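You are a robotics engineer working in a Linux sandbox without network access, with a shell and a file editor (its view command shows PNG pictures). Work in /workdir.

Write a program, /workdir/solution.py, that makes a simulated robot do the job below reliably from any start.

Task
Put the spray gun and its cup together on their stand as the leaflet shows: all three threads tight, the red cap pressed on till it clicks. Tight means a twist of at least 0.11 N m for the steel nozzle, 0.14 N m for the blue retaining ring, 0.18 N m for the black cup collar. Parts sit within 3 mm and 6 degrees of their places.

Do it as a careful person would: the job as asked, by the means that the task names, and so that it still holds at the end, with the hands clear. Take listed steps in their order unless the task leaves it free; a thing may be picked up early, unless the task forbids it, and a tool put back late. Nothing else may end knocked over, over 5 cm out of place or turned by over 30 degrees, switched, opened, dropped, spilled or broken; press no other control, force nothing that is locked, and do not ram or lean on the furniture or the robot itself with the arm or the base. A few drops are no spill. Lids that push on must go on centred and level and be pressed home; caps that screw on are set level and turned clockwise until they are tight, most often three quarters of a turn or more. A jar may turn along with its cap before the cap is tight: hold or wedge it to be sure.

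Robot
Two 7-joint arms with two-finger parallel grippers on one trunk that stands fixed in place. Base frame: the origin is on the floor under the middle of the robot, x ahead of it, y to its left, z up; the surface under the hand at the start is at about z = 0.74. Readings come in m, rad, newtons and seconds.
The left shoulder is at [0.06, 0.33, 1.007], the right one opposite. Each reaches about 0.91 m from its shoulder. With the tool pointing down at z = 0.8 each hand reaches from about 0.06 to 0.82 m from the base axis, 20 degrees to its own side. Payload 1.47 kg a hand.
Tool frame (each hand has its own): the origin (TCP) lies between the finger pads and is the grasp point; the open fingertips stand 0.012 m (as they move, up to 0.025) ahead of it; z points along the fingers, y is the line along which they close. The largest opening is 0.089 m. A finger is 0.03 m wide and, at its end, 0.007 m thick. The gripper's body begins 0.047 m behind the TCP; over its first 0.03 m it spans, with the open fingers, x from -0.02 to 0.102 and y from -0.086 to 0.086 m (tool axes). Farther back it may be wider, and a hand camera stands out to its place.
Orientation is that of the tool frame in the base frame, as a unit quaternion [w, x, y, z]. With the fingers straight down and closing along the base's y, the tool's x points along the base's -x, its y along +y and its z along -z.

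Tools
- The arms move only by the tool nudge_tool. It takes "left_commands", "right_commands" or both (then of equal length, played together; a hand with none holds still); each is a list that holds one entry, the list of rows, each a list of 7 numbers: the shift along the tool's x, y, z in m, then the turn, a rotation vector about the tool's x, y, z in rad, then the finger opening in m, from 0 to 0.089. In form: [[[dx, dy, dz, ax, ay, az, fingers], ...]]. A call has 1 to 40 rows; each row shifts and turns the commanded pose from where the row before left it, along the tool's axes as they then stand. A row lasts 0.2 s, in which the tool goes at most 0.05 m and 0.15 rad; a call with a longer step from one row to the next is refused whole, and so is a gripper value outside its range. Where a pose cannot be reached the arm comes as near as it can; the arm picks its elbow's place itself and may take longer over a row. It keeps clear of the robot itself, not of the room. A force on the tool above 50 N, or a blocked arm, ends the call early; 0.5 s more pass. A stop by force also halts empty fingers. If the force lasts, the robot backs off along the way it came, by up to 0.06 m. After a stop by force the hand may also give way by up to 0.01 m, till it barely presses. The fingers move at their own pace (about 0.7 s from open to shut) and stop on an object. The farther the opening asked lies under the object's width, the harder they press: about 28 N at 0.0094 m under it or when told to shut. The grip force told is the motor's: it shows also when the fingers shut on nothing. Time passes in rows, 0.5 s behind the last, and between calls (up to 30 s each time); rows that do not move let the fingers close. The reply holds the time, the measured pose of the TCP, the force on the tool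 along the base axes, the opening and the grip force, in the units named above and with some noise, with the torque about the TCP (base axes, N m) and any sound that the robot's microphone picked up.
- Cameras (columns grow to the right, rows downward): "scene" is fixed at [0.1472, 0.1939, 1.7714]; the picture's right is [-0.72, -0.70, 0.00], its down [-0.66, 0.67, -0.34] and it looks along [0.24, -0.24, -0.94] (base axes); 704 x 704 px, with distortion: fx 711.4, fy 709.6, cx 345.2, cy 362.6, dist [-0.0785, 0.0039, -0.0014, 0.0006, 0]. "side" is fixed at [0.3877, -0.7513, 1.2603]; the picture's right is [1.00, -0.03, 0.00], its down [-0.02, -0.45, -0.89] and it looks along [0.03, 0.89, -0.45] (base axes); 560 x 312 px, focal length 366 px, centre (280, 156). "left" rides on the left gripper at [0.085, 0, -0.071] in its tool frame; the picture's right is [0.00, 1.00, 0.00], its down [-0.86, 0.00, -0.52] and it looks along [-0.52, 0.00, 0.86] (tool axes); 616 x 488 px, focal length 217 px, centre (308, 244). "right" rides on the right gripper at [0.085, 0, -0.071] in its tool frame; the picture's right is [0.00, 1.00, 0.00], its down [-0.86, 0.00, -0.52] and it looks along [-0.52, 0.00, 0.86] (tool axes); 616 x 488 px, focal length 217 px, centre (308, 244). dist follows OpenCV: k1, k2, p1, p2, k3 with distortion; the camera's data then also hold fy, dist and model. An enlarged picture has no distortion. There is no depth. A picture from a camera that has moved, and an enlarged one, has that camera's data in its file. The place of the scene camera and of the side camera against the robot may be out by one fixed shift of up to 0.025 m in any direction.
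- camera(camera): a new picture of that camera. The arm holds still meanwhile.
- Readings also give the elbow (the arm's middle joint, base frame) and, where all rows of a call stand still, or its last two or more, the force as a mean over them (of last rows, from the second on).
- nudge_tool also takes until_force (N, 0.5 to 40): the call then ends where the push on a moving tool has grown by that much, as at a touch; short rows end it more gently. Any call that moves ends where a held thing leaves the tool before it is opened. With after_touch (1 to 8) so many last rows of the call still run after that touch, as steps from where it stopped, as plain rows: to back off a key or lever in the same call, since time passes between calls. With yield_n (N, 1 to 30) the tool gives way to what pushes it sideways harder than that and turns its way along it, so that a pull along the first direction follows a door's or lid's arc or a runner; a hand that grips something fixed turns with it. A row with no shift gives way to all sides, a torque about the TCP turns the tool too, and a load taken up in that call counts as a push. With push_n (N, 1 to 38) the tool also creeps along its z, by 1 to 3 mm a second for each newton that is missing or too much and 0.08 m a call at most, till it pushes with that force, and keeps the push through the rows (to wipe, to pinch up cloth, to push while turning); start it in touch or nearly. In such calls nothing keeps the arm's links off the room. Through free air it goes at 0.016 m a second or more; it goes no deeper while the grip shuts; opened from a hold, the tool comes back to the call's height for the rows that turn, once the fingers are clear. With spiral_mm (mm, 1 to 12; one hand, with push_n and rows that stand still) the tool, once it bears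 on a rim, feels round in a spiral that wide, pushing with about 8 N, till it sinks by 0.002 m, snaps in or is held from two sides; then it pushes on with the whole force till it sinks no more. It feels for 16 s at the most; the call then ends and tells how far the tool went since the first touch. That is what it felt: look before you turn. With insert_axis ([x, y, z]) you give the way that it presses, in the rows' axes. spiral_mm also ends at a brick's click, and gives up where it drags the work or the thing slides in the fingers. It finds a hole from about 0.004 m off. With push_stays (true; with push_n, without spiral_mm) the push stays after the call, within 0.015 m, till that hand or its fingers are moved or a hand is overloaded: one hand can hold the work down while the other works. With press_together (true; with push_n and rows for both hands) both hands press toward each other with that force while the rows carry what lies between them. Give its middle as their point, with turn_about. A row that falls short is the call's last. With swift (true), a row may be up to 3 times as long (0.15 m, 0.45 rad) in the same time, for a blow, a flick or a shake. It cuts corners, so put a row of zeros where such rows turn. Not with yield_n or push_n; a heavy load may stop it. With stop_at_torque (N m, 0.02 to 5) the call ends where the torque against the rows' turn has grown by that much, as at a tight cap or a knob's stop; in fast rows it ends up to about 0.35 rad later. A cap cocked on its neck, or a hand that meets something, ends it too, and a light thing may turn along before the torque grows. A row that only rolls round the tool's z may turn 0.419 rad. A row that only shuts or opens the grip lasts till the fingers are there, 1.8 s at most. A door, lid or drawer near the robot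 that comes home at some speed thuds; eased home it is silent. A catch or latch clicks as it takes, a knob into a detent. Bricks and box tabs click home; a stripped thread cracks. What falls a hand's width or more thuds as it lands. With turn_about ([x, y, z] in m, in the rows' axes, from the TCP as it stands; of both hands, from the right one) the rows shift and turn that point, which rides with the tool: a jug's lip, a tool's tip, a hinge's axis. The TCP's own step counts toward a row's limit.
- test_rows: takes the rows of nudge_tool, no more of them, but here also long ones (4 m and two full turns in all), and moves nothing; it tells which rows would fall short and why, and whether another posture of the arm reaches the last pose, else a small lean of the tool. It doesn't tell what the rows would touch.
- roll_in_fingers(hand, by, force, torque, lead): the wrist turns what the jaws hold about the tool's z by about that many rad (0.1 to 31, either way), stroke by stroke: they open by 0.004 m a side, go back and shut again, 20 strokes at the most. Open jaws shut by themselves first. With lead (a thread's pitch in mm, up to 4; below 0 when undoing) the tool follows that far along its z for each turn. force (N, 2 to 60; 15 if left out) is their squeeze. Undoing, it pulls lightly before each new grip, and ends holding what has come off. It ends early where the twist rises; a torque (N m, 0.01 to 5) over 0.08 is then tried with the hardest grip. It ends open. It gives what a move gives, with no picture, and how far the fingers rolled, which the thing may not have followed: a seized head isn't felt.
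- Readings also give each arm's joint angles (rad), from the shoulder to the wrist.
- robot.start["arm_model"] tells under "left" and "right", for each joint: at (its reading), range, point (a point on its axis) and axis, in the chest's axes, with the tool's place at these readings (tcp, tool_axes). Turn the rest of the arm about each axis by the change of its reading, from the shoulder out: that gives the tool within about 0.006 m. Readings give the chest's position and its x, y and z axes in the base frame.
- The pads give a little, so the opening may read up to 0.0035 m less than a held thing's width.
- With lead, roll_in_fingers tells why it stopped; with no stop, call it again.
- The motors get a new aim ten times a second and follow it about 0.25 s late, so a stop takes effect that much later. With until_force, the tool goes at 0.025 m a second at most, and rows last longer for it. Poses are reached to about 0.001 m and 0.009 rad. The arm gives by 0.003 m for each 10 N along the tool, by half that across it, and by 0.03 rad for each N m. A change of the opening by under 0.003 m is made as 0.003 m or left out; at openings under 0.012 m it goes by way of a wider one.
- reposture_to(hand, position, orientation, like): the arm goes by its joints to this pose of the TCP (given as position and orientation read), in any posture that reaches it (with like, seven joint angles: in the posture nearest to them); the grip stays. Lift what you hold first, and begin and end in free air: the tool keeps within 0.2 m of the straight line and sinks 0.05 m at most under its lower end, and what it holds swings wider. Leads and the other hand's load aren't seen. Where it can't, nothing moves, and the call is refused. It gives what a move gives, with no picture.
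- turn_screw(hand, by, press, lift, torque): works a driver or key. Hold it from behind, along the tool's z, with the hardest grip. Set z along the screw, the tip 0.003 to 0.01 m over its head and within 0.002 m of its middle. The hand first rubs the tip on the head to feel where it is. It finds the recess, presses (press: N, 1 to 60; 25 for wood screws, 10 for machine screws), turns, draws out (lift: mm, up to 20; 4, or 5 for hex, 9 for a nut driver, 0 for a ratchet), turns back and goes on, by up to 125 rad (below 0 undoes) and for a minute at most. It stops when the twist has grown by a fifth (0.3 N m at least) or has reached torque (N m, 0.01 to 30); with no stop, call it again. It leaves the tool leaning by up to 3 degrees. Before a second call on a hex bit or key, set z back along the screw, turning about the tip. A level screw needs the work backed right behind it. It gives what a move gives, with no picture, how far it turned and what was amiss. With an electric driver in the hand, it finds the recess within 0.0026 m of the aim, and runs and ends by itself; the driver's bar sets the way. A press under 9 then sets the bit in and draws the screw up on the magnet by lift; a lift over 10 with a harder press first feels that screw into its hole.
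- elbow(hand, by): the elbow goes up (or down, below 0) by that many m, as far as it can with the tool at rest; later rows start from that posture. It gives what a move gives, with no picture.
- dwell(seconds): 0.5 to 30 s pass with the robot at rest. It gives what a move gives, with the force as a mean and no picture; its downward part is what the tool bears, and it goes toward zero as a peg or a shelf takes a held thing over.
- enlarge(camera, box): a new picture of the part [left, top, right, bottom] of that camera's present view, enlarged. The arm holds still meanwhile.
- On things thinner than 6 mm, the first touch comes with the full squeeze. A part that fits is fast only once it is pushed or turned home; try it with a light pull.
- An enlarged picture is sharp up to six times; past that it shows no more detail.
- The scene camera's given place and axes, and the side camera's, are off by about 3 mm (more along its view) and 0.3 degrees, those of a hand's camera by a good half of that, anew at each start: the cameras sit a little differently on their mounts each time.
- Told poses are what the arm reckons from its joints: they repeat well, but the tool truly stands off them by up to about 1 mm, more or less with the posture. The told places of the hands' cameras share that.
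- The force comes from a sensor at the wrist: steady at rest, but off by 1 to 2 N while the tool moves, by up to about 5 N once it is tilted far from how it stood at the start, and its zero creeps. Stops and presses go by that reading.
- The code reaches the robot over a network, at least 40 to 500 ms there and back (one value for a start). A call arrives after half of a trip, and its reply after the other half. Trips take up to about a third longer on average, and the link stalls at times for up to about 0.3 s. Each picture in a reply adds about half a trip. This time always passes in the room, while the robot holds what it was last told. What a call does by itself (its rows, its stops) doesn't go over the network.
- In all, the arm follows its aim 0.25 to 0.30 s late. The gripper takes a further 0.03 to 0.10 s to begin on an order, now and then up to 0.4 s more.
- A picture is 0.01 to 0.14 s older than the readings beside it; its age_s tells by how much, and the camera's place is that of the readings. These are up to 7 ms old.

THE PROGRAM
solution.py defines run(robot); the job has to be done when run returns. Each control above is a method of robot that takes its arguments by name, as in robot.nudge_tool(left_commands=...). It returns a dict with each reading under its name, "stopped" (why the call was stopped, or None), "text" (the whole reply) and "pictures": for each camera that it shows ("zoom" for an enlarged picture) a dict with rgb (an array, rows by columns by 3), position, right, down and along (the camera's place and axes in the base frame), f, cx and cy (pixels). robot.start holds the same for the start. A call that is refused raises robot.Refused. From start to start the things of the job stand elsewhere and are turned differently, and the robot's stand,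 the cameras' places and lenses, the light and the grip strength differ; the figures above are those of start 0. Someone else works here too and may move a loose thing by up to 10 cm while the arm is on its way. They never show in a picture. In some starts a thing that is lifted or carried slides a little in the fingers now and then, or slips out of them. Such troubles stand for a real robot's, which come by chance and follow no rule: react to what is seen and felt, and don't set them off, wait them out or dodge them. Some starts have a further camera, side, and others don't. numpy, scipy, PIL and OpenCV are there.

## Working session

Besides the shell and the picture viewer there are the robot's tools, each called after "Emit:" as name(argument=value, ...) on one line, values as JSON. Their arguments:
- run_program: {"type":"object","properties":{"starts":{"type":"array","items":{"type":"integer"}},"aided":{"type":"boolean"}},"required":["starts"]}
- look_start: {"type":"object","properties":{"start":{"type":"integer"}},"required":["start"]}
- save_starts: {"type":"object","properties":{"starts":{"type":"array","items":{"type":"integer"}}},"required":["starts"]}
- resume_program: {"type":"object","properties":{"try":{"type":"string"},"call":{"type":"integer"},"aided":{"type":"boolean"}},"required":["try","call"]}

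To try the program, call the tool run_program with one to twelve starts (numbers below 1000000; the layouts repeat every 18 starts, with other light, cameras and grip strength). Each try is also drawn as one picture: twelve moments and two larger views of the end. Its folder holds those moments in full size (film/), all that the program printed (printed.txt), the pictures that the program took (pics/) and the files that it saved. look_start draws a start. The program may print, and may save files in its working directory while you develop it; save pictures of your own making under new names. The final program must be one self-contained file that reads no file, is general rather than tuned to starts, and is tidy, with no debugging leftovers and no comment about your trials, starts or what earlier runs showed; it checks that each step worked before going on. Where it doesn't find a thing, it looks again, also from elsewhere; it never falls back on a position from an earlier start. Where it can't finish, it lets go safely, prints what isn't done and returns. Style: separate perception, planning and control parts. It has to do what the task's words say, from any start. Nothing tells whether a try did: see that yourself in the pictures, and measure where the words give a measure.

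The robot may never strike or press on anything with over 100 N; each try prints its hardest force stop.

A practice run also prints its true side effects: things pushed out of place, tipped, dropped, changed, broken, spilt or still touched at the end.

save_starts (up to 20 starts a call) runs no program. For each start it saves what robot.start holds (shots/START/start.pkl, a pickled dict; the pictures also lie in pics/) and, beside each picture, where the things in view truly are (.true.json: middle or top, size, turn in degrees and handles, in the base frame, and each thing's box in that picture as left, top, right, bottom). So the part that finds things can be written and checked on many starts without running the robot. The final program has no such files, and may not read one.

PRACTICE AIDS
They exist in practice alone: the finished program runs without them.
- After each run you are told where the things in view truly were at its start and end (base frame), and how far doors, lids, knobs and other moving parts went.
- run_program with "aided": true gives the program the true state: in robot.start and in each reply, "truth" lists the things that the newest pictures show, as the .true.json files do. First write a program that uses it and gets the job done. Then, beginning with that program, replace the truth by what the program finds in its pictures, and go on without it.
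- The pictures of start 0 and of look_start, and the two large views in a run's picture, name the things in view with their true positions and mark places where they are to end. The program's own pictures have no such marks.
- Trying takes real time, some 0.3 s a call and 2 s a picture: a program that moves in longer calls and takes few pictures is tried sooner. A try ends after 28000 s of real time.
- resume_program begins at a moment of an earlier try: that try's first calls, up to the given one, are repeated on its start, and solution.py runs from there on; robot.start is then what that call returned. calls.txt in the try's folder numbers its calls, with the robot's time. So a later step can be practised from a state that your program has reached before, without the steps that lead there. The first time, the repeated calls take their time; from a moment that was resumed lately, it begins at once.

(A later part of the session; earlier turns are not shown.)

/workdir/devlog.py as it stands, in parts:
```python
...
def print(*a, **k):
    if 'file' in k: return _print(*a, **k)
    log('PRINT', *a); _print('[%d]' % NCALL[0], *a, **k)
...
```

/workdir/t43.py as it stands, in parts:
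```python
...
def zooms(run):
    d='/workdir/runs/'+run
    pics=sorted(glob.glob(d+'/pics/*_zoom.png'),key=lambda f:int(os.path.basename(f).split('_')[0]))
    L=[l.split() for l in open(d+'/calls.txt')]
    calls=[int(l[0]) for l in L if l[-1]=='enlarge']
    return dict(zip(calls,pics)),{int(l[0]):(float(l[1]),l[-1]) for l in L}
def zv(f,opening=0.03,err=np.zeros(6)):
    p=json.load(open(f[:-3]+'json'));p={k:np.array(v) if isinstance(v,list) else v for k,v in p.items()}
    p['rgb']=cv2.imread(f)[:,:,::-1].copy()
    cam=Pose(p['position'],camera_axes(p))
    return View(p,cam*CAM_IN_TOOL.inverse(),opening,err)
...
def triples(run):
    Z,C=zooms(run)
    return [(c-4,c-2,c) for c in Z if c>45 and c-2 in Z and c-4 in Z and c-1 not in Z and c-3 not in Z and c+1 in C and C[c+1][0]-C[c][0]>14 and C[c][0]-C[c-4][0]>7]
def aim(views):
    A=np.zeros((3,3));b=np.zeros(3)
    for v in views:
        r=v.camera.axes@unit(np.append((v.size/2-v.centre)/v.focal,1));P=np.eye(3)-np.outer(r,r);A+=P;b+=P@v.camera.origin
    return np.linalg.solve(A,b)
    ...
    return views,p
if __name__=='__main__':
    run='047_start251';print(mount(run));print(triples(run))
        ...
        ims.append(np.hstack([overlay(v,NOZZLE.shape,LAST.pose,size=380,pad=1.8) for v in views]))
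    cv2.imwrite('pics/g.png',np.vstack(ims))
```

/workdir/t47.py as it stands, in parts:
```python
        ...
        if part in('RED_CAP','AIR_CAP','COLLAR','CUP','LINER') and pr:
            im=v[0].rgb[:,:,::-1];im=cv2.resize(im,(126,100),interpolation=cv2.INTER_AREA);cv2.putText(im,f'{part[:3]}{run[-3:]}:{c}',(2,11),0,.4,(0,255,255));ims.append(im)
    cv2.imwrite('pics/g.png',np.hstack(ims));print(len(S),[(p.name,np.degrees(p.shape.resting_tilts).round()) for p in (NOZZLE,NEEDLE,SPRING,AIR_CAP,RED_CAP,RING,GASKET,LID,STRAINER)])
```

Emit:
run_program(starts=[251,219,220,221,222,223,224,245,247,248,250,252])

```text
start 251: the program ran to its end; ended at 1170 s after 494 calls; force stops 0; side effects: none; picture: runs/049_start251/film.png
truly, at the start (base frame, m): needle spring middle [0.437, -0.071, 0.752], turned 154.0 degrees; paint needle middle [0.367, 0.023, 0.775], turned -90.0 degrees; white gasket middle [0.367, -0.032, 0.757], turned -90.0 degrees; black baffle ring middle [0.452, 0.204, 0.744], turned -89.0 degrees; brass air cap middle [0.446, -0.159, 0.758], turned -156.0 degrees; grey outer cup middle [0.634, -0.047, 0.772], turned 24.0 degrees; white cup liner middle [0.507, 0.269, 0.769], turned -72.0 degrees; green strainer middle [0.401, 0.301, 0.751], turned -158.0 degrees; yellow cup lid middle [0.61, 0.245, 0.758], turned -118.0 degrees; steel nozzle middle [0.617, -0.191, 0.752], turned 82.0 degrees; blue retaining ring middle [0.545, -0.184, 0.753], turned -72.0 degrees; black cup collar middle [0.606, 0.156, 0.748], turned 112.0 degrees; red spout cap middle [0.368, -0.243, 0.748], turned 29.0 degrees; parts block middle [0.367, 0.018, 0.748], turned -90.0 degrees; white mailer right inner wall middle [0.437, 0.469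, 0.741], turned to 0.0 degrees (shut 90.0, open 0.0); orange brush box middle [0.585, 0.425, 0.748], turned -6.0 degrees
truly, at the end (base frame, m): needle spring middle [0.52, 0.005, 0.826], turned 171.0 degrees; paint needle middle [0.52, 0.005, 0.867], turned -84.0 degrees; white gasket middle [0.52, 0.005, 0.867], turned -90.0 degrees; black baffle ring middle [0.52, 0.005, 0.873], turned -106.0 degrees; brass air cap middle [0.52, 0.005, 0.896], turned -90.0 degrees; grey outer cup middle [0.52, 0.11, 0.78], turned -76.0 degrees; white cup liner middle [0.521, 0.111, 0.785], turned 155.0 degrees; green strainer middle [0.52, 0.11, 0.819], turned 22.0 degrees; yellow cup lid middle [0.52, 0.111, 0.834], turned 58.0 degrees; steel nozzle middle [0.52, 0.005, 0.89], turned 91.0 degrees; blue retaining ring middle [0.52, 0.005, 0.873], turned 143.0 degrees; black cup collar middle [0.52, 0.11, 0.814], turned 30.0 degrees; red spout cap middle [0.52, 0.111, 0.853], turned 52.0 degrees; white mailer right front ear middle [0.358, 0.533, 0.741], turned to -0.0 degrees (shut 90.0, open 0.0); white mailer right inner wall middle [0.437, 0.469, 0.741], turned to 0.0 degrees (shut 90.0, open 0.0); white mailer right wall top middle [0.437, 0.498, 0.741], turned to 0.0 degrees (shut 90.0, open 0.0)
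truly, parts that move: white mailer right inner wall turns from 90 (shut) to 0 (open) degrees: 0 at the start, 0 to 0 on the way, 0 at the end; white mailer right front ear turns from 90 (shut) to 0 (open) degrees: -0 at the start, -0 to -0 on the way, -0 at the end; white mailer right wall top turns from 90 (shut) to 0 (open) degrees: 0 at the start, 0 to 0 on the way, 0 at the end; white mailer right lid wing turns from 90 (shut) to 0 (open) degrees: 0 at the start, 0 to 0 on the way, 0 at the end
Trying again: the blue retaining ring has shifted in the fingers.
Trying again: the left arm was stopped: stopped in row 11 (left hand): the held thing left the tool; the commanded pose is now the measured one.
The gun and its cup are assembled.

start 219: the program ran to its end; ended at 1190 s after 505 calls; force stops 0; side effects: none; picture: runs/049_start219/film.png
truly, at the start (base frame, m): needle spring middle [0.671, 0.305, 0.752], turned 84.0 degrees; paint needle middle [0.518, -0.023, 0.775], turned -98.0 degrees; white gasket middle [0.51, -0.078, 0.757], turned -98.0 degrees; black baffle ring middle [0.503, -0.174, 0.744], turned 18.0 degrees; brass air cap middle [0.721, -0.052, 0.758], turned -163.0 degrees; grey outer cup middle [0.65, 0.171, 0.772], turned -124.0 degrees; white cup liner middle [0.497, 0.205, 0.769], turned 62.0 degrees; green strainer middle [0.75, 0.25, 0.751], turned -132.0 degrees; yellow cup lid middle [0.426, -0.02, 0.758], turned -142.0 degrees; steel nozzle middle [0.718, -0.265, 0.752], turned -60.0 degrees; blue retaining ring middle [0.759, -0.168, 0.753], turned -16.0 degrees; black cup collar middle [0.734, 0.052, 0.748], turned -77.0 degrees; red spout cap middle [0.66, -0.248, 0.748], turned 77.0 degrees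; parts block middle [0.518, -0.028, 0.748], turned -98.0 degrees
truly, at the end (base frame, m): needle spring middle [0.62, -0.045, 0.826], turned 60.0 degrees; paint needle middle [0.62, -0.045, 0.867], turned -109.0 degrees; white gasket middle [0.62, -0.045, 0.867], turned -104.0 degrees; black baffle ring middle [0.621, -0.044, 0.873], turned 30.0 degrees; brass air cap middle [0.62, -0.045, 0.896], turned -90.0 degrees; grey outer cup middle [0.62, 0.06, 0.78], turned -82.0 degrees; white cup liner middle [0.62, 0.061, 0.785], turned 118.0 degrees; green strainer middle [0.62, 0.061, 0.819], turned -89.0 degrees; yellow cup lid middle [0.62, 0.06, 0.834], turned -73.0 degrees; steel nozzle middle [0.62, -0.045, 0.89], turned -61.0 degrees; blue retaining ring middle [0.62, -0.045, 0.873], turned -87.0 degrees; black cup collar middle [0.62, 0.06, 0.814], turned -40.0 degrees; red spout cap middle [0.62, 0.06, 0.853], turned 99.0 degrees; white mailer right front ear middle [0.458, 0.483, 0.741], turned to -0.0 degrees (shut 90.0, open 0.0); white mailer right inner wall middle [0.537, 0.419, 0.741], turned to 0.0 degrees (shut 90.0, open 0.0); white mailer right wall top middle [0.537, 0.448, 0.741], turned to 0.0 degrees (shut 90.0, open 0.0)
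truly, parts that move: white mailer right front ear turns from 90 (shut) to 0 (open) degrees: -0 at the start, -0 to -0 on the way, -0 at the end; white mailer right inner wall turns from 90 (shut) to 0 (open) degrees: 0 at the start, 0 to 0 on the way, 0 at the end; white mailer right wall top turns from 90 (shut) to 0 (open) degrees: 0 at the start, 0 to 0 on the way, 0 at the end; white mailer right back ear turns from 90 (shut) to 0 (open) degrees: 0 at the start, 0 to 0 on the way, 0 at the end; white mailer right lid wing turns from 90 (shut) to 0 (open) degrees: 0 at the start, 0 to 0 on the way, 0 at the end
The gun and its cup are assembled.

start 220: the program ran to its end; ended at 1010 s after 397 calls; force stops 0; side effects: sg air cap on the floor; picture: runs/049_start220/film.png
truly, at the start (base frame, m): needle spring middle [0.396, -0.202, 0.752], turned 66.0 degrees; paint needle middle [0.414, 0.135, 0.775], turned -89.0 degrees; white gasket middle [0.415, 0.08, 0.757], turned -89.0 degrees; black baffle ring middle [0.331, -0.035, 0.744], turned 128.0 degrees; brass air cap middle [0.424, -0.246, 0.758], turned -49.0 degrees; grey outer cup middle [0.363, 0.272, 0.772], turned 129.0 degrees; white cup liner middle [0.614, 0.33, 0.769], turned -76.0 degrees; green strainer middle [0.603, 0.083, 0.751], turned -60.0 degrees; yellow cup lid middle [0.336, 0.041, 0.758], turned 68.0 degrees; steel nozzle middle [0.445, -0.006, 0.752], turned 177.0 degrees; blue retaining ring middle [0.516, -0.176, 0.753], turned 58.0 degrees; black cup collar middle [0.632, 0.197, 0.748], turned -137.0 degrees; red spout cap middle [0.588, -0.223, 0.748], turned 38.0 degrees; parts block middle [0.414, 0.13, 0.748], turned -89.0 degrees; green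 thumb nut middle [0.523, -0.474, 0.748], turned 90.0 degrees; steel washer middle [0.59, -0.472, 0.757], turned 90.0 degrees
truly, at the end (base frame, m): needle spring middle [0.52, 0.055, 0.826], turned 85.0 degrees; paint needle middle [0.52, 0.055, 0.867], turned -100.0 degrees; white gasket middle [0.52, 0.056, 0.867], turned -91.0 degrees; black baffle ring middle [0.519, 0.056, 0.873], turned 120.0 degrees; brass air cap middle [0.613, -0.394, 0.014], turned -136.0 degrees; grey outer cup middle [0.363, 0.272, 0.772], turned 129.0 degrees; white cup liner middle [0.614, 0.33, 0.769], turned -76.0 degrees; green strainer middle [0.603, 0.083, 0.751], turned -60.0 degrees; yellow cup lid middle [0.352, 0.085, 0.758], turned 69.0 degrees; steel nozzle middle [0.52, 0.055, 0.89], turned 177.0 degrees; blue retaining ring middle [0.516, -0.176, 0.753], turned 58.0 degrees; black cup collar middle [0.632, 0.197, 0.748], turned -137.0 degrees; red spout cap middle [0.588, -0.223, 0.748], turned 38.0 degrees; white mailer right inner wall middle [0.437, 0.519, 0.741], turned to 0.0 degrees (shut 90.0, open 0.0); white mailer right front ear middle [0.358, 0.583, 0.741], turned to -0.0 degrees (shut 90.0, open 0.0); white mailer right wall top middle [0.437, 0.548, 0.741], turned to 0.0 degrees (shut 90.0, open 0.0)
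truly, parts that move: white mailer right inner wall turns from 90 (shut) to 0 (open) degrees: 0 at the start, 0 to 0 on the way, 0 at the end; white mailer right front ear turns from 90 (shut) to 0 (open) degrees: -0 at the start, -0 to -0 on the way, -0 at the end; white mailer right wall top turns from 90 (shut) to 0 (open) degrees: 0 at the start, 0 to 0 on the way, 0 at the end; white mailer right lid wing turns from 90 (shut) to 0 (open) degrees: 0 at the start, 0 to 0 on the way, 0 at the end; white mailer right back ear turns from 90 (shut) to 0 (open) degrees: 0 at the start, 0 to 0 on the way, 0 at the end
Trying again: the right arm was stopped: stopped in row 14 (right hand): the held thing left the tool; the commanded pose is now the measured one.
Trying again: the fingers did not close on the fallen brass air cap.
Trying again: the fingers did not close on the fallen brass air cap.
Trying again: the fingers did not close on the fallen brass air cap.
Trying again: the brass air cap was not found.
Trying again: the fingers did not close on the fallen brass air cap.
Giving up: the brass air cap was not found.
Not fitted and fastened: brass air cap, blue retaining ring, grey outer cup, white cup liner, green strainer, yellow cup lid, black cup collar, red spout cap.

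start 221: the program ran to its end; ended at 1047 s after 612 calls; force stops 0; side effects: none; picture: runs/049_start221/film.png
truly, at the start (base frame, m): needle spring middle [0.391, 0.145, 0.752], turned -83.0 degrees; paint needle middle [0.368, 0.017, 0.775], turned -105.0 degrees; white gasket middle [0.354, -0.036, 0.757], turned -105.0 degrees; black baffle ring middle [0.345, -0.216, 0.744], turned 71.0 degrees; brass air cap middle [0.412, -0.196, 0.758], turned 150.0 degrees; grey outer cup middle [0.567, 0.208, 0.772], turned -11.0 degrees; white cup liner middle [0.46, 0.23, 0.769], turned -64.0 degrees; green strainer middle [0.307, 0.156, 0.751], turned -21.0 degrees; yellow cup lid middle [0.453, 0.338, 0.758], turned 158.0 degrees; steel nozzle middle [0.54, -0.256, 0.752], turned 48.0 degrees; blue retaining ring middle [0.6, -0.208, 0.753], turned 115.0 degrees; black cup collar middle [0.593, 0.313, 0.748], turned -161.0 degrees; red spout cap middle [0.647, -0.102, 0.748], turned 42.0 degrees; parts block middle [0.367, 0.012, 0.748], turned -105.0 degrees
truly, at the end (base frame, m): paint needle middle [0.52, 0.005, 0.867], turned -104.0 degrees; white gasket middle [0.52, 0.005, 0.867], turned -110.0 degrees; black baffle ring middle [0.52, 0.005, 0.873], turned 81.0 degrees; brass air cap middle [0.52, 0.006, 0.896], turned 91.0 degrees; grey outer cup middle [0.52, 0.111, 0.78], turned -57.0 degrees; white cup liner middle [0.52, 0.11, 0.785], turned -106.0 degrees; green strainer middle [0.52, 0.11, 0.819], turned -40.0 degrees; yellow cup lid middle [0.52, 0.11, 0.834], turned 100.0 degrees; steel nozzle middle [0.52, 0.005, 0.89], turned 62.0 degrees; blue retaining ring middle [0.52, 0.005, 0.873], turned 138.0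 degrees; black cup collar middle [0.52, 0.111, 0.814], turned 142.0 degrees; red spout cap middle [0.52, 0.11, 0.853], turned 64.0 degrees; white mailer right inner wall middle [0.437, 0.469, 0.741], turned to 0.0 degrees (shut 90.0, open 0.0); white mailer right front ear middle [0.358, 0.533, 0.741], turned to -0.0 degrees (shut 90.0, open 0.0); white mailer right wall top middle [0.437, 0.498, 0.741], turned to 0.0 degrees (shut 90.0, open 0.0); white mailer right outer wall middle [0.437, 0.527, 0.741], turned to -0.0 degrees (shut 90.0, open 0.0)
truly, parts that move: white mailer right front ear turns from 90 (shut) to 0 (open) degrees: -0 at the start, -0 to -0 on the way, -0 at the end; white mailer right inner wall turns from 90 (shut) to 0 (open) degrees: 0 at the start, 0 to 0 on the way, 0 at the end; white mailer right wall top turns from 90 (shut) to 0 (open) degrees: 0 at the start, 0 to 0 on the way, 0 at the end; white mailer right lid wing turns from 90 (shut) to 0 (open) degrees: 0 at the start, 0 to 0 on the way, 0 at the end; white mailer right outer wall turns from 90 (shut) to 0 (open) degrees: -0 at the start, -0 to -0 on the way, -0 at the end
The gun and its cup are assembled.

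start 222: the program ran to its end; ended at 1284 s after 611 calls; force stops 0; side effects: none; picture: runs/049_start222/film.png
truly, at the start (base frame, m): needle spring middle [0.479, -0.062, 0.752], turned 15.0 degrees; paint needle middle [0.501, 0.058, 0.775], turned -81.0 degrees; white gasket middle [0.51, 0.003, 0.757], turned -81.0 degrees; black baffle ring middle [0.726, -0.109, 0.744], turned 4.0 degrees; brass air cap middle [0.414, 0.075, 0.758], turned 51.0 degrees; grey outer cup middle [0.438, 0.209, 0.772], turned 11.0 degrees; white cup liner middle [0.505, 0.329, 0.769], turned 38.0 degrees; green strainer middle [0.559, 0.208, 0.751], turned -22.0 degrees; yellow cup lid middle [0.612, 0.342, 0.758], turned 147.0 degrees; steel nozzle middle [0.476, -0.192, 0.752], turned 72.0 degrees; blue retaining ring middle [0.775, 0.093, 0.753], turned 98.0 degrees; black cup collar middle [0.751, -0.003, 0.748], turned 42.0 degrees; red spout cap middle [0.431, -0.031, 0.748], turned 33.0 degrees; parts block middle [0.502, 0.053, 0.748], turned -81.0 degrees; white mailer right inner wall middle [0.537, 0.469, 0.741], turned to 0.0 degrees (shut 90.0, open 0.0); white mailer right wall top middle [0.537, 0.498, 0.741], turned to 0.0 degrees (shut 90.0, open 0.0)
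truly, at the end (base frame, m): needle spring middle [0.62, 0.006, 0.826], turned 4.0 degrees; paint needle middle [0.62, 0.005, 0.867], turned -72.0 degrees; white gasket middle [0.62, 0.005, 0.867], turned -71.0 degrees; black baffle ring middle [0.62, 0.005, 0.873], turned 17.0 degrees; brass air cap middle [0.62, 0.005, 0.896], turned 90.0 degrees; grey outer cup middle [0.621, 0.11, 0.78], turned 41.0 degrees; white cup liner middle [0.621, 0.11, 0.785], turned -1.0 degrees; green strainer middle [0.62, 0.11, 0.819], turned -42.0 degrees; yellow cup lid middle [0.621, 0.111, 0.834], turned 142.0 degrees; steel nozzle middle [0.62, 0.005, 0.89], turned 72.0 degrees; blue retaining ring middle [0.62, 0.005, 0.873], turned -45.0 degrees; black cup collar middle [0.621, 0.11, 0.814], turned 172.0 degrees; red spout cap middle [0.621, 0.111, 0.853], turned 53.0 degrees; white mailer right front ear middle [0.458, 0.533, 0.741], turned to -0.0 degrees (shut 90.0, open 0.0); white mailer right inner wall middle [0.537, 0.469, 0.741], turned to 0.0 degrees (shut 90.0, open 0.0); white mailer right wall top middle [0.537, 0.498, 0.741], turned to 0.0 degrees (shut 90.0, open 0.0)
truly, parts that move: white mailer right inner wall turns from 90 (shut) to 0 (open) degrees: 0 at the start, 0 to 0 on the way, 0 at the end; white mailer right wall top turns from 90 (shut) to 0 (open) degrees: 0 at the start, 0 to 0 on the way, 0 at the end; white mailer right front ear turns from 90 (shut) to 0 (open) degrees: -0 at the start, -0 to -0 on the way, -0 at the end; white mailer right outer wall turns from 90 (shut) to 0 (open) degrees: -0 at the start, -0 to -0 on the way, -0 at the end
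Trying again: the left arm was stopped: stopped in row 4 (left hand): the held thing left the tool; the commanded pose is now the measured one.
Trying again: the fingers did not close on the yellow cup lid.
The gun and its cup are assembled.

start 223: the program ran to its end; ended at 921 s after 445 calls; force stops 0; side effects: none; picture: runs/049_start223/film.png
truly, at the start (base frame, m): needle spring middle [0.376, -0.171, 0.752], turned -174.0 degrees; paint needle middle [0.389, 0.063, 0.775], turned -75.0 degrees; white gasket middle [0.404, 0.01, 0.757], turned -75.0 degrees; black baffle ring middle [0.312, 0.141, 0.744], turned -7.0 degrees; brass air cap middle [0.529, -0.261, 0.758], turned -67.0 degrees; grey outer cup middle [0.622, 0.176, 0.772], turned -2.0 degrees; white cup liner middle [0.398, 0.184, 0.769], turned -161.0 degrees; green strainer middle [0.522, 0.176, 0.751], turned 5.0 degrees; yellow cup lid middle [0.346, -0.076, 0.758], turned 137.0 degrees; steel nozzle middle [0.537, -0.208, 0.752], turned 173.0 degrees; blue retaining ring middle [0.653, -0.299, 0.753], turned 100.0 degrees; black cup collar middle [0.635, -0.02, 0.748], turned 12.0 degrees; red spout cap middle [0.346, -0.267, 0.748], turned 110.0 degrees; parts block middle [0.39, 0.058, 0.748], turned -75.0 degrees; spray gun leaflet middle [0.817, 0.014, 0.873], turned -82.0 degrees; orange brush box middle [0.585, 0.375, 0.748], turned -6.0 degrees
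truly, at the end (base frame, m): needle spring middle [0.52, -0.045, 0.826], turned -164.0 degrees; paint needle middle [0.52, -0.045, 0.867], turned -65.0 degrees; white gasket middle [0.52, -0.045, 0.867], turned -90.0 degrees; black baffle ring middle [0.52, -0.045, 0.873], turned -6.0 degrees; brass air cap middle [0.52, -0.045, 0.896], turned -90.0 degrees; grey outer cup middle [0.52, 0.06, 0.78], turned -145.0 degrees; white cup liner middle [0.521, 0.06, 0.785], turned 27.0 degrees; green strainer middle [0.521, 0.061, 0.819], turned -178.0 degrees; yellow cup lid middle [0.521, 0.061, 0.834], turned -19.0 degrees; steel nozzle middle [0.52, -0.045, 0.89], turned -165.0 degrees; blue retaining ring middle [0.52, -0.045, 0.873], turned 123.0 degrees; black cup collar middle [0.52, 0.06, 0.814], turned 33.0 degrees; red spout cap middle [0.521, 0.061, 0.853], turned 132.0 degrees; white mailer right front ear middle [0.358, 0.483, 0.741], turned to -0.0 degrees (shut 90.0, open 0.0); white mailer right inner wall middle [0.437, 0.419, 0.741], turned to 0.0 degrees (shut 90.0, open 0.0); white mailer right wall top middle [0.437, 0.448, 0.741], turned to 0.0 degrees (shut 90.0, open 0.0)
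truly, parts that move: white mailer right front ear turns from 90 (shut) to 0 (open) degrees: -0 at the start, -0 to -0 on the way, -0 at the end; white mailer right inner wall turns from 90 (shut) to 0 (open) degrees: 0 at the start, 0 to 0 on the way, 0 at the end; white mailer right wall top turns from 90 (shut) to 0 (open) degrees: 0 at the start, 0 to 0 on the way, 0 at the end
The gun and its cup are assembled.

start 224: the program ran to its end; ended at 1278 s after 583 calls; force stops 0; side effects: none; picture: runs/049_start224/film.png
truly, at the start (base frame, m): needle spring middle [0.465, 0.234, 0.752], turned 95.0 degrees; paint needle middle [0.407, 0.056, 0.775], turned -95.0 degrees; white gasket middle [0.402, 0.001, 0.757], turned -95.0 degrees; black baffle ring middle [0.353, -0.125, 0.744], turned 48.0 degrees; brass air cap middle [0.379, -0.191, 0.758], turned -32.0 degrees; grey outer cup middle [0.616, 0.116, 0.772], turned -15.0 degrees; white cup liner middle [0.617, 0.326, 0.769], turned 150.0 degrees; green strainer middle [0.385, 0.363, 0.751], turned 44.0 degrees; yellow cup lid middle [0.317, -0.014, 0.758], turned 165.0 degrees; steel nozzle middle [0.445, -0.097, 0.752], turned -111.0 degrees; blue retaining ring middle [0.618, 0.001, 0.753], turned -145.0 degrees; black cup collar middle [0.383, 0.216, 0.748], turned 163.0 degrees; red spout cap middle [0.462, 0.0, 0.748], turned -105.0 degrees; parts block middle [0.406, 0.051, 0.748], turned -95.0 degrees
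truly, at the end (base frame, m): needle spring middle [0.52, 0.055, 0.826], turned 81.0 degrees; paint needle middle [0.52, 0.055, 0.867], turned -92.0 degrees; white gasket middle [0.52, 0.055, 0.867], turned -114.0 degrees; black baffle ring middle [0.52, 0.055, 0.873], turned 48.0 degrees; brass air cap middle [0.52, 0.055, 0.896], turned -89.0 degrees; grey outer cup middle [0.52, 0.16, 0.78], turned -88.0 degrees; white cup liner middle [0.521, 0.16, 0.785], turned -34.0 degrees; green strainer middle [0.521, 0.159, 0.819], turned -148.0 degrees; yellow cup lid middle [0.521, 0.159, 0.834], turned -62.0 degrees; steel nozzle middle [0.52, 0.055, 0.89], turned -121.0 degrees; blue retaining ring middle [0.52, 0.055, 0.873], turned -145.0 degrees; black cup collar middle [0.52, 0.16, 0.814], turned 26.0 degrees; red spout cap middle [0.521, 0.159, 0.853], turned -87.0 degrees; white mailer right inner wall middle [0.437, 0.519, 0.741], turned to 0.0 degrees (shut 90.0, open 0.0); white mailer right front ear middle [0.358, 0.583, 0.741], turned to -0.0 degrees (shut 90.0, open 0.0); white mailer right wall top middle [0.437, 0.548, 0.741], turned to 0.0 degrees (shut 90.0, open 0.0)
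truly, parts that move: white mailer right inner wall turns from 90 (shut) to 0 (open) degrees: 0 at the start, 0 to 0 on the way, 0 at the end; white mailer right front ear turns from 90 (shut) to 0 (open) degrees: -0 at the start, -0 to -0 on the way, -0 at the end; white mailer right wall top turns from 90 (shut) to 0 (open) degrees: 0 at the start, 0 to 0 on the way, 0 at the end; white mailer right lid wing turns from 90 (shut) to 0 (open) degrees: 0 at the start, 0 to 0 on the way, 0 at the end; white mailer right outer wall turns from 90 (shut) to 0 (open) degrees: -0 at the start, -0 to -0 on the way, -0 at the end
Trying again: the white cup liner is not where it was.
Trying again: the red spout cap does not go on.
Trying again: the red spout cap does not go on.
The gun and its cup are assembled.

start 245: the program ran to its end; ended at 927 s after 422 calls; force stops 0; side effects: none; picture: runs/049_start245/film.png
truly, at the start (base frame, m): needle spring middle [0.557, 0.106, 0.76], turned 121.0 degrees; paint needle middle [0.472, -0.03, 0.775], turned -85.0 degrees; white gasket middle [0.477, -0.084, 0.757], turned -85.0 degrees; black baffle ring middle [0.558, -0.16, 0.744], turned -136.0 degrees; brass air cap middle [0.492, -0.229, 0.758], turned -14.0 degrees; grey outer cup middle [0.661, 0.364, 0.772], turned 173.0 degrees; white cup liner middle [0.621, 0.251, 0.769], turned 76.0 degrees; green strainer middle [0.379, -0.06, 0.751], turned 32.0 degrees; yellow cup lid middle [0.397, 0.168, 0.758], turned -155.0 degrees; steel nozzle middle [0.658, -0.078, 0.752], turned 80.0 degrees; blue retaining ring middle [0.486, -0.163, 0.753], turned 58.0 degrees; black cup collar middle [0.674, 0.081, 0.748], turned 142.0 degrees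; red spout cap middle [0.47, 0.116, 0.748], turned 96.0 degrees; parts block middle [0.472, -0.035, 0.748], turned -85.0 degrees
truly, at the end (base frame, m): needle spring middle [0.57, 0.055, 0.826], turned 135.0 degrees; paint needle middle [0.57, 0.055, 0.867], turned -84.0 degrees; white gasket middle [0.57, 0.055, 0.867], turned -74.0 degrees; black baffle ring middle [0.57, 0.056, 0.873], turned -113.0 degrees; brass air cap middle [0.57, 0.055, 0.896], turned 91.0 degrees; grey outer cup middle [0.57, 0.16, 0.78], turned -11.0 degrees; white cup liner middle [0.571, 0.16, 0.785], turned -101.0 degrees; green strainer middle [0.571, 0.159, 0.819], turned -103.0 degrees; yellow cup lid middle [0.57, 0.16, 0.834], turned 48.0 degrees; steel nozzle middle [0.57, 0.055, 0.89], turned 83.0 degrees; blue retaining ring middle [0.57, 0.055, 0.873], turned 69.0 degrees; black cup collar middle [0.57, 0.16, 0.814], turned 60.0 degrees; red spout cap middle [0.57, 0.16, 0.853], turned 107.0 degrees; white mailer right front ear middle [0.408, 0.583, 0.741], turned to -0.0 degrees (shut 90.0, open 0.0); white mailer right inner wall middle [0.487, 0.519, 0.741], turned to 0.0 degrees (shut 90.0, open 0.0); white mailer right wall top middle [0.487, 0.548, 0.741], turned to 0.0 degrees (shut 90.0, open 0.0)
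truly, parts that move: white mailer right front ear turns from 90 (shut) to 0 (open) degrees: -0 at the start, -0 to -0 on the way, -0 at the end; white mailer right inner wall turns from 90 (shut) to 0 (open) degrees: 0 at the start, 0 to 0 on the way, 0 at the end; white mailer right wall top turns from 90 (shut) to 0 (open) degrees: 0 at the start, 0 to 0 on the way, 0 at the end; white mailer right lid wing turns from 90 (shut) to 0 (open) degrees: 0 at the start, 0 to 0 on the way, 0 at the end
The gun and its cup are assembled.

start 247: the program ran to its end; ended at 955 s after 458 calls; force stops 0; side effects: none; picture: runs/049_start247/film.png
truly, at the start (base frame, m): needle spring middle [0.397, -0.212, 0.752], turned -121.0 degrees; paint needle middle [0.485, 0.004, 0.775], turned -92.0 degrees; white gasket middle [0.483, -0.051, 0.757], turned -92.0 degrees; black baffle ring middle [0.701, -0.193, 0.744], turned 62.0 degrees; brass air cap middle [0.568, -0.164, 0.758], turned 18.0 degrees; grey outer cup middle [0.669, 0.077, 0.772], turned 55.0 degrees; white cup liner middle [0.68, -0.01, 0.769], turned -56.0 degrees; green strainer middle [0.684, 0.242, 0.751], turned 108.0 degrees; yellow cup lid middle [0.397, 0.151, 0.758], turned -50.0 degrees; steel nozzle middle [0.494, 0.154, 0.752], turned -83.0 degrees; blue retaining ring middle [0.45, -0.135, 0.753], turned -152.0 degrees; black cup collar middle [0.601, 0.318, 0.748], turned -169.0 degrees; red spout cap middle [0.463, -0.278, 0.748], turned 115.0 degrees; parts block middle [0.485, -0.001, 0.748], turned -92.0 degrees
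truly, at the end (base frame, m): needle spring middle [0.57, 0.005, 0.826], turned -126.0 degrees; paint needle middle [0.57, 0.005, 0.867], turned -88.0 degrees; white gasket middle [0.57, 0.005, 0.867], turned -90.0 degrees; black baffle ring middle [0.57, 0.006, 0.873], turned 69.0 degrees; brass air cap middle [0.57, 0.005, 0.896], turned 92.0 degrees; grey outer cup middle [0.57, 0.11, 0.78], turned -60.0 degrees; white cup liner middle [0.571, 0.111, 0.785], turned 137.0 degrees; green strainer middle [0.57, 0.111, 0.819], turned -69.0 degrees; yellow cup lid middle [0.571, 0.111, 0.834], turned 149.0 degrees; steel nozzle middle [0.57, 0.005, 0.89], turned -99.0 degrees; blue retaining ring middle [0.57, 0.005, 0.873], turned -140.0 degrees; black cup collar middle [0.57, 0.11, 0.814], turned -177.0 degrees; red spout cap middle [0.571, 0.111, 0.853], turned 150.0 degrees; white mailer right front ear middle [0.408, 0.533, 0.741], turned to -0.0 degrees (shut 90.0, open 0.0); white mailer right inner wall middle [0.487, 0.469, 0.741], turned to 0.0 degrees (shut 90.0, open 0.0); white mailer right wall top middle [0.487, 0.498, 0.741], turned to 0.0 degrees (shut 90.0, open 0.0)
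truly, parts that move: white mailer right front ear turns from 90 (shut) to 0 (open) degrees: -0 at the start, -0 to -0 on the way, -0 at the end; white mailer right inner wall turns from 90 (shut) to 0 (open) degrees: 0 at the start, 0 to 0 on the way, 0 at the end; white mailer right wall top turns from 90 (shut) to 0 (open) degrees: 0 at the start, 0 to 0 on the way, 0 at the end
Trying again: the right arm was stopped: stopped in row 5 (right hand): the held thing left the tool; the commanded pose is now the measured one.
The gun and its cup are assembled.

start 248: the program ran to its end; ended at 891 s after 427 calls; force stops 0; side effects: none; picture: runs/049_start248/film.png
truly, at the start (base frame, m): needle spring middle [0.641, 0.08, 0.752], turned -120.0 degrees; paint needle middle [0.378, 0.199, 0.775], turned -69.0 degrees; white gasket middle [0.397, 0.148, 0.757], turned -69.0 degrees; black baffle ring middle [0.398, -0.152, 0.744], turned 128.0 degrees; brass air cap middle [0.524, -0.15, 0.758], turned -99.0 degrees; grey outer cup middle [0.487, 0.309, 0.772], turned -79.0 degrees; white cup liner middle [0.613, 0.208, 0.769], turned 119.0 degrees; green strainer middle [0.423, 0.403, 0.751], turned 104.0 degrees; yellow cup lid middle [0.544, 0.441, 0.758], turned 164.0 degrees; steel nozzle middle [0.573, -0.171, 0.752], turned 112.0 degrees; blue retaining ring middle [0.498, -0.084, 0.753], turned -179.0 degrees; black cup collar middle [0.609, 0.314, 0.748], turned 4.0 degrees; red spout cap middle [0.353, -0.094, 0.748], turned -130.0 degrees; parts block middle [0.379, 0.195, 0.748], turned -69.0 degrees; green thumb nut middle [0.523, -0.424, 0.748], turned 90.0 degrees; steel washer middle [0.59, -0.422, 0.757], turned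 90.0 degrees
truly, at the end (base frame, m): needle spring middle [0.52, 0.105, 0.826], turned -109.0 degrees; paint needle middle [0.52, 0.105, 0.867], turned -58.0 degrees; white gasket middle [0.52, 0.106, 0.867], turned -62.0 degrees; black baffle ring middle [0.52, 0.106, 0.873], turned 148.0 degrees; brass air cap middle [0.52, 0.105, 0.896], turned -90.0 degrees; grey outer cup middle [0.52, 0.21, 0.78], turned -172.0 degrees; white cup liner middle [0.521, 0.211, 0.785], turned -60.0 degrees; green strainer middle [0.52, 0.21, 0.819], turned -99.0 degrees; yellow cup lid middle [0.52, 0.21, 0.834], turned -39.0 degrees; steel nozzle middle [0.52, 0.105, 0.89], turned 125.0 degrees; blue retaining ring middle [0.52, 0.105, 0.873], turned -167.0 degrees; black cup collar middle [0.52, 0.21, 0.814], turned 3.0 degrees; red spout cap middle [0.52, 0.21, 0.853], turned -84.0 degrees; green thumb nut middle [0.523, -0.424, 0.748], turned 90.0 degrees; white mailer right inner wall middle [0.437, 0.569, 0.741], turned to 0.0 degrees (shut 90.0, open 0.0); white mailer right wall top middle [0.437, 0.598, 0.741], turned to 0.0 degrees (shut 90.0, open 0.0)
truly, parts that move: white mailer right inner wall turns from 90 (shut) to 0 (open) degrees: 0 at the start, 0 to 0 on the way, 0 at the end; white mailer right wall top turns from 90 (shut) to 0 (open) degrees: 0 at the start, 0 to 0 on the way, 0 at the end
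The gun and its cup are assembled.

start 250: the program ran to its end; ended at 896 s after 429 calls; force stops 0; side effects: none; picture: runs/049_start250/film.png
truly, at the start (base frame, m): needle spring middle [0.412, 0.008, 0.752], turned 59.0 degrees; paint needle middle [0.47, 0.077, 0.775], turned -102.0 degrees; white gasket middle [0.459, 0.023, 0.757], turned -102.0 degrees; black baffle ring middle [0.492, -0.17, 0.744], turned 16.0 degrees; brass air cap middle [0.502, -0.254, 0.758], turned 163.0 degrees; grey outer cup middle [0.638, 0.207, 0.772], turned 17.0 degrees; white cup liner middle [0.602, 0.35, 0.769], turned 169.0 degrees; green strainer middle [0.388, 0.272, 0.751], turned 81.0 degrees; yellow cup lid middle [0.379, 0.115, 0.758], turned 36.0 degrees; steel nozzle middle [0.651, -0.191, 0.752], turned 130.0 degrees; blue retaining ring middle [0.693, -0.084, 0.753], turned -30.0 degrees; black cup collar middle [0.715, 0.033, 0.748], turned -7.0 degrees; red spout cap middle [0.653, -0.023, 0.748], turned 46.0 degrees; parts block middle [0.469, 0.072, 0.748], turned -102.0 degrees; white mailer right inner wall middle [0.487, 0.469, 0.741], turned to 0.0 degrees (shut 90.0, open 0.0)
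truly, at the end (base frame, m): needle spring middle [0.57, 0.005, 0.826], turned 45.0 degrees; paint needle middle [0.57, 0.005, 0.867], turned -103.0 degrees; white gasket middle [0.57, 0.005, 0.867], turned -90.0 degrees; black baffle ring middle [0.57, 0.005, 0.873], turned 28.0 degrees; brass air cap middle [0.57, 0.005, 0.896], turned -90.0 degrees; grey outer cup middle [0.57, 0.11, 0.78], turned -34.0 degrees; white cup liner middle [0.57, 0.11, 0.785], turned -31.0 degrees; green strainer middle [0.571, 0.11, 0.819], turned -101.0 degrees; yellow cup lid middle [0.571, 0.11, 0.834], turned -119.0 degrees; steel nozzle middle [0.57, 0.005, 0.89], turned 141.0 degrees; blue retaining ring middle [0.57, 0.005, 0.873], turned -18.0 degrees; black cup collar middle [0.57, 0.11, 0.814], turned -18.0 degrees; red spout cap middle [0.571, 0.11, 0.853], turned 58.0 degrees; white mailer right front ear middle [0.408, 0.533, 0.741], turned to -0.0 degrees (shut 90.0, open 0.0); white mailer right inner wall middle [0.487, 0.469, 0.741], turned to 0.0 degrees (shut 90.0, open 0.0); white mailer right wall top middle [0.487, 0.498, 0.741], turned to 0.0 degrees (shut 90.0, open 0.0)
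truly, parts that move: white mailer right inner wall turns from 90 (shut) to 0 (open) degrees: 0 at the start, 0 to 0 on the way, 0 at the end; white mailer right front ear turns from 90 (shut) to 0 (open) degrees: -0 at the start, -0 to -0 on the way, -0 at the end; white mailer right wall top turns from 90 (shut) to 0 (open) degrees: 0 at the start, 0 to 0 on the way, 0 at the end; white mailer right back ear turns from 90 (shut) to 0 (open) degrees: 0 at the start, 0 to 0 on the way, 0 at the end
The gun and its cup are assembled.

start 252: the program ran to its end; ended at 1122 s after 523 calls; force stops 0; side effects: none; picture: runs/049_start252/film.png
truly, at the start (base frame, m): needle spring middle [0.427, 0.087, 0.752], turned -104.0 degrees; paint needle middle [0.393, -0.004, 0.775], turned -119.0 degrees; white gasket middle [0.367, -0.053, 0.757], turned -119.0 degrees; black baffle ring middle [0.401, -0.244, 0.744], turned 102.0 degrees; brass air cap middle [0.448, -0.18, 0.758], turned 33.0 degrees; grey outer cup middle [0.344, 0.193, 0.772], turned 19.0 degrees; white cup liner middle [0.519, 0.297, 0.769], turned 87.0 degrees; green strainer middle [0.431, 0.207, 0.751], turned -112.0 degrees; yellow cup lid middle [0.378, 0.346, 0.758], turned -87.0 degrees; steel nozzle middle [0.305, 0.014, 0.752], turned 163.0 degrees; blue retaining ring middle [0.649, -0.054, 0.753], turned -92.0 degrees; black cup collar middle [0.618, 0.176, 0.748], turned 78.0 degrees; red spout cap middle [0.645, -0.176, 0.748], turned -102.0 degrees; parts block middle [0.391, -0.009, 0.748], turned -119.0 degrees
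truly, at the end (base frame, m): paint needle middle [0.52, 0.005, 0.867], turned -112.0 degrees; white gasket middle [0.52, 0.005, 0.867], turned -96.0 degrees; black baffle ring middle [0.521, 0.005, 0.873], turned 113.0 degrees; brass air cap middle [0.52, 0.005, 0.896], turned 90.0 degrees; grey outer cup middle [0.52, 0.11, 0.78], turned 21.0 degrees; white cup liner middle [0.521, 0.11, 0.785], turned 52.0 degrees; green strainer middle [0.52, 0.11, 0.819], turned -140.0 degrees; yellow cup lid middle [0.52, 0.11, 0.834], turned -86.0 degrees; steel nozzle middle [0.52, 0.005, 0.89], turned 174.0 degrees; blue retaining ring middle [0.52, 0.005, 0.873], turned -92.0 degrees; black cup collar middle [0.52, 0.11, 0.814], turned 151.0 degrees; red spout cap middle [0.52, 0.11, 0.853], turned -70.0 degrees; white mailer right front ear middle [0.358, 0.533, 0.741], turned to -0.0 degrees (shut 90.0, open 0.0); white mailer right inner wall middle [0.437, 0.469, 0.741], turned to 0.0 degrees (shut 90.0, open 0.0); white mailer right wall top middle [0.437, 0.498, 0.741], turned to 0.0 degrees (shut 90.0, open 0.0); white mailer right outer wall middle [0.437, 0.527, 0.741], turned to -0.0 degrees (shut 90.0, open 0.0)
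truly, parts that move: white mailer right front ear turns from 90 (shut) to 0 (open) degrees: -0 at the start, -0 to -0 on the way, -0 at the end; white mailer right inner wall turns from 90 (shut) to 0 (open) degrees: 0 at the start, 0 to 0 on the way, 0 at the end; white mailer right wall top turns from 90 (shut) to 0 (open) degrees: 0 at the start, 0 to 0 on the way, 0 at the end; white mailer right outer wall turns from 90 (shut) to 0 (open) degrees: -0 at the start, -0 to -0 on the way, -0 at the end
Trying again: the fingers did not close on the yellow cup lid.
The gun and its cup are assembled.
```

```bash
cd /workdir; cat > t53.py <<'EOF'
from t43 import *
run='049_start220';Z,C=zooms(run);T=triples(run);print([t[0] for t in T])
first=T[0][0];before=[c for c in Z if c<first][-11:];print(before)
ims=[]
for c in before+[t[0] for t in T]:
    im=cv2.resize(cv2.imread(Z[c]),(212,168),interpolation=cv2.INTER_AREA);cv2.putText(im,str(c),(2,12),0,.45,(0,255,255));ims.append(im)
ims+=[ims[0]*0]*(-len(ims)%7)
cv2.imwrite('pics/g.png',np.vstack([np.hstack(ims[i:i+7]) for i in range(0,len(ims),7)]))
print([(t[0],(aim([zv(Z[c]) for c in t])*1000).round()[:2].tolist()) for t in T])
print(' '.join(f'{c}:{C[c][1][:3]}' for c in range(before[0],before[3]+1)))
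EOF
python3 t53.py
```

```text
[195, 229, 264, 297, 305, 313, 321, 343, 376, 384, 390]
[169, 171, 175, 183, 184, 185, 186, 187, 188, 189, 190]
[(195, [415.0, 81.0]), (229, [414.0, 83.0]), (264, [415.0, 83.0]), (297, [415.0, 84.0]), (305, [414.0, 141.0]), (313, [631.0, 469.0]), (321, [415.0, 98.0]), (343, [415.0, 83.0]), (376, [557.0, 69.0]), (384, [545.0, 477.0]), (390, [595.0, 483.0])]
169:enl 170:nud 171:enl 172:nud 173:nud 174:nud 175:enl 176:nud 177:nud 178:nud 179:rep 180:nud 181:rep 182:nud 183:enl
```

View /workdir/pics/g.png

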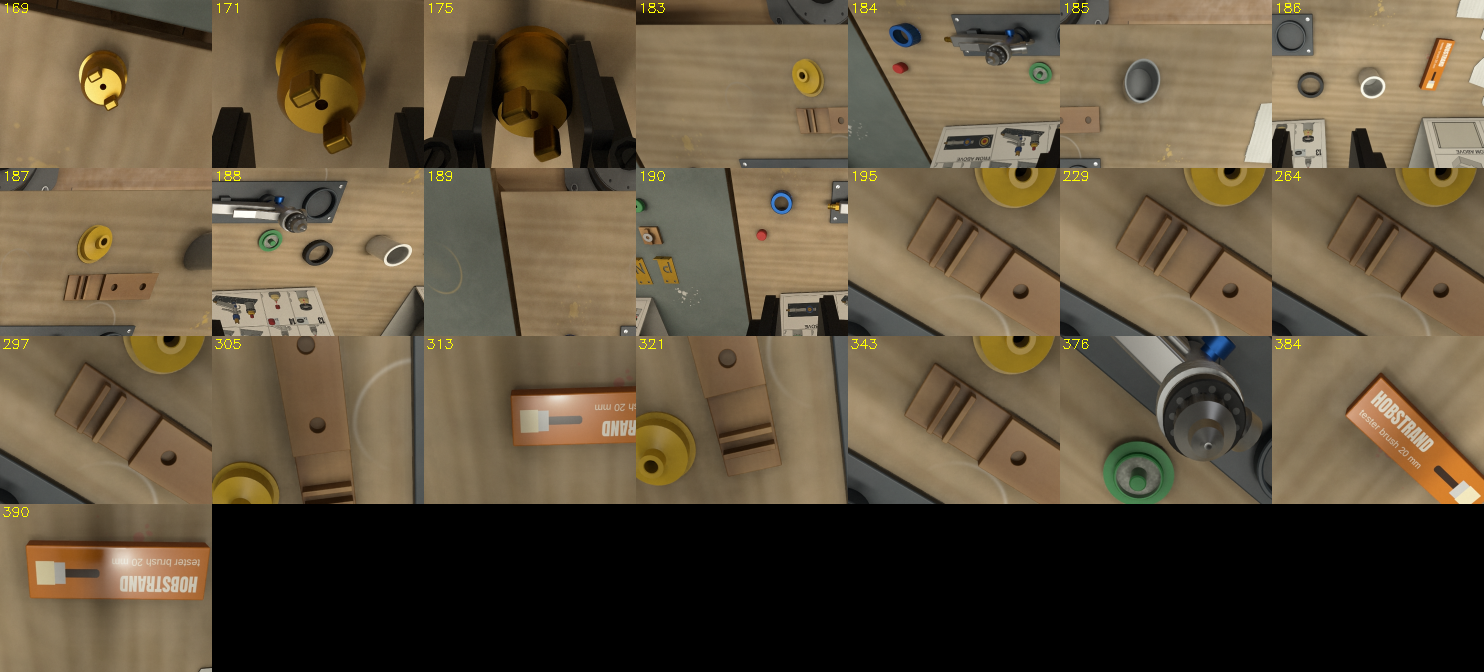

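```bash
cd /workdir && cat > t54.py <<'EOF'
from t43 import *
def strip(run,cs,W=230):
    Z,C=zooms(run);ims=[]
    for c in cs:
        im=cv2.resize(cv2.imread(Z[c]),(W,int(W*.79)),interpolation=cv2.INTER_AREA);im=(255*(im/255.)**.7).astype('uint8');cv2.putText(im,f'{run[-3:]}:{c}',(2,12),0,.45,(0,255,255));ims.append(im)
    return ims
def singles(run,lo):
    Z,C=zooms(run);return [c for c in Z if c>lo and c-1 not in Z and c+1 not in Z]
if __name__=='__main__':
    cs=singles('049_start224',430);print(cs)
    Z,C=zooms('049_start224');print(' '.join(f'{c}:{C[c][0]:.0f}{C[c][1][0]}' for c in range(cs[-22],cs[-10])))
    ims=strip('049_start224',cs[-24:])
    ims+=[ims[0]*0]*(-len(ims)%6)
    cv2.imwrite('pics/g.png',np.vstack([np.hstack(ims[i:i+6]) for i in range(0,len(ims),6)]))
EOF
python3 t54.py
```

```text
[437, 443, 445, 448, 451, 457, 460, 463, 476, 494, 496, 498, 500, 502, 507, 510, 514, 517, 520, 531, 549, 551, 553, 555, 557, 562, 565, 571, 580]
463:961e 464:979n 465:981n 466:982n 467:984n 468:988n 469:990n 470:991n 471:993n 472:996r 473:998n 474:1001r 475:1003n 476:1003e 477:1005n 478:1012r 479:1013n 480:1016r 481:1018n 482:1018e 483:1018e 484:1018e 485:1018e 486:1019e 487:1019e 488:1019e 489:1019e 490:1023r 491:1024n 492:1026r 493:1027n 494:1027e 495:1032n 496:1032e 497:1036n 498:1036e 499:1068n 500:1068e 501:1070n 502:1070e 503:1072n 504:1074n 505:1075n 506:1077n 507:1077e 508:1079n 509:1081n 510:1081e 511:1082n 512:1084n 513:1085n 514:1085e 515:1103n 516:1104n 517:1104e 518:1122n 519:1123n 520:1123e 521:1140n 522:1142n 523:1144n 524:1146n 525:1150n 526:1151n 527:1152n 528:1154n 529:1156r 530:1157n
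```

View /workdir/pics/g.png

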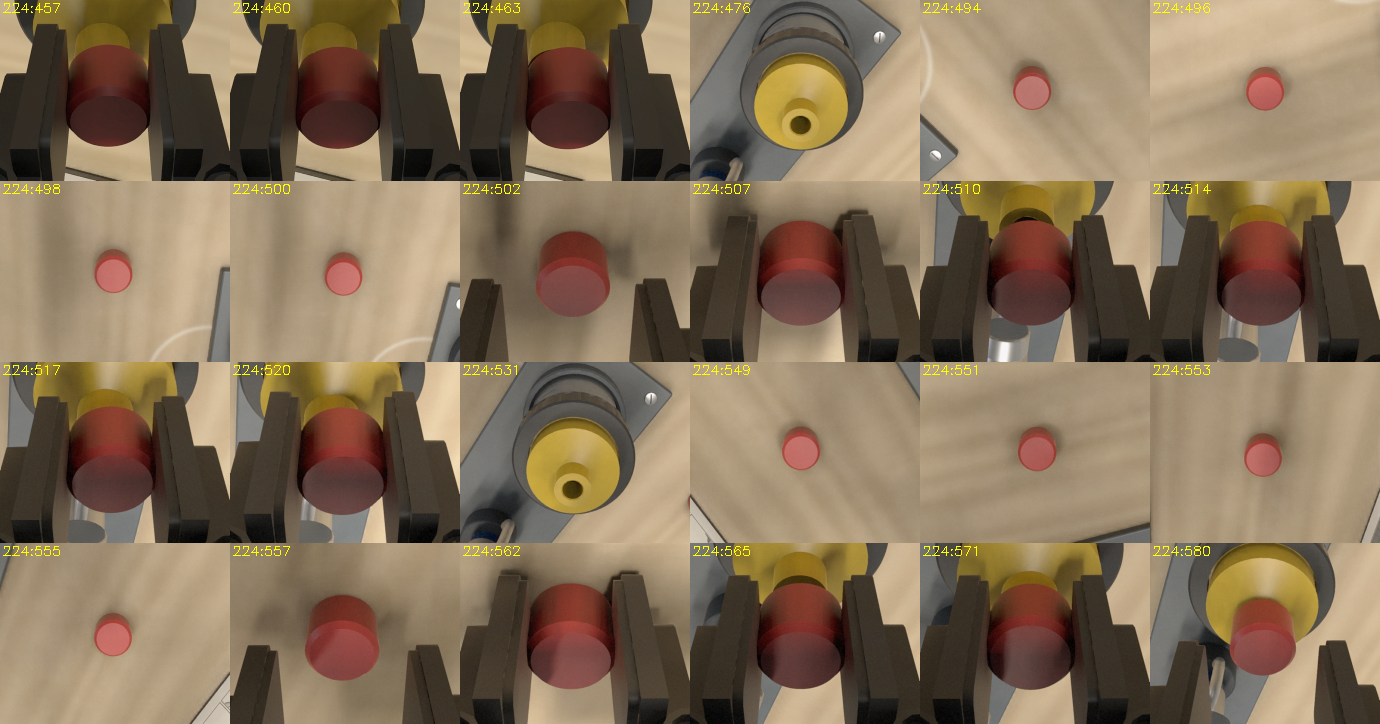

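```bash
cd /workdir && cmp solution.py final_v4.py && cmp solution.py runs/049_start252/solution.py && echo "solution.py is the tested file" && grep -n -E "^(import|from) " solution.py; grep -c -i -E "open\(|pickle|truth|imwrite|imread|TODO|debug|start [0-9]|trial" solution.py
```

```text
solution.py is the tested file
3:from contextlib import suppress
4:from dataclasses import dataclass, replace
5:from functools import cached_property, lru_cache
6:from itertools import cycle, product
8:import cv2
9:import numpy as np
10:from scipy.optimize import least_squares
11:from scipy.spatial import cKDTree
12:from scipy.spatial.transform import Rotation
0
```

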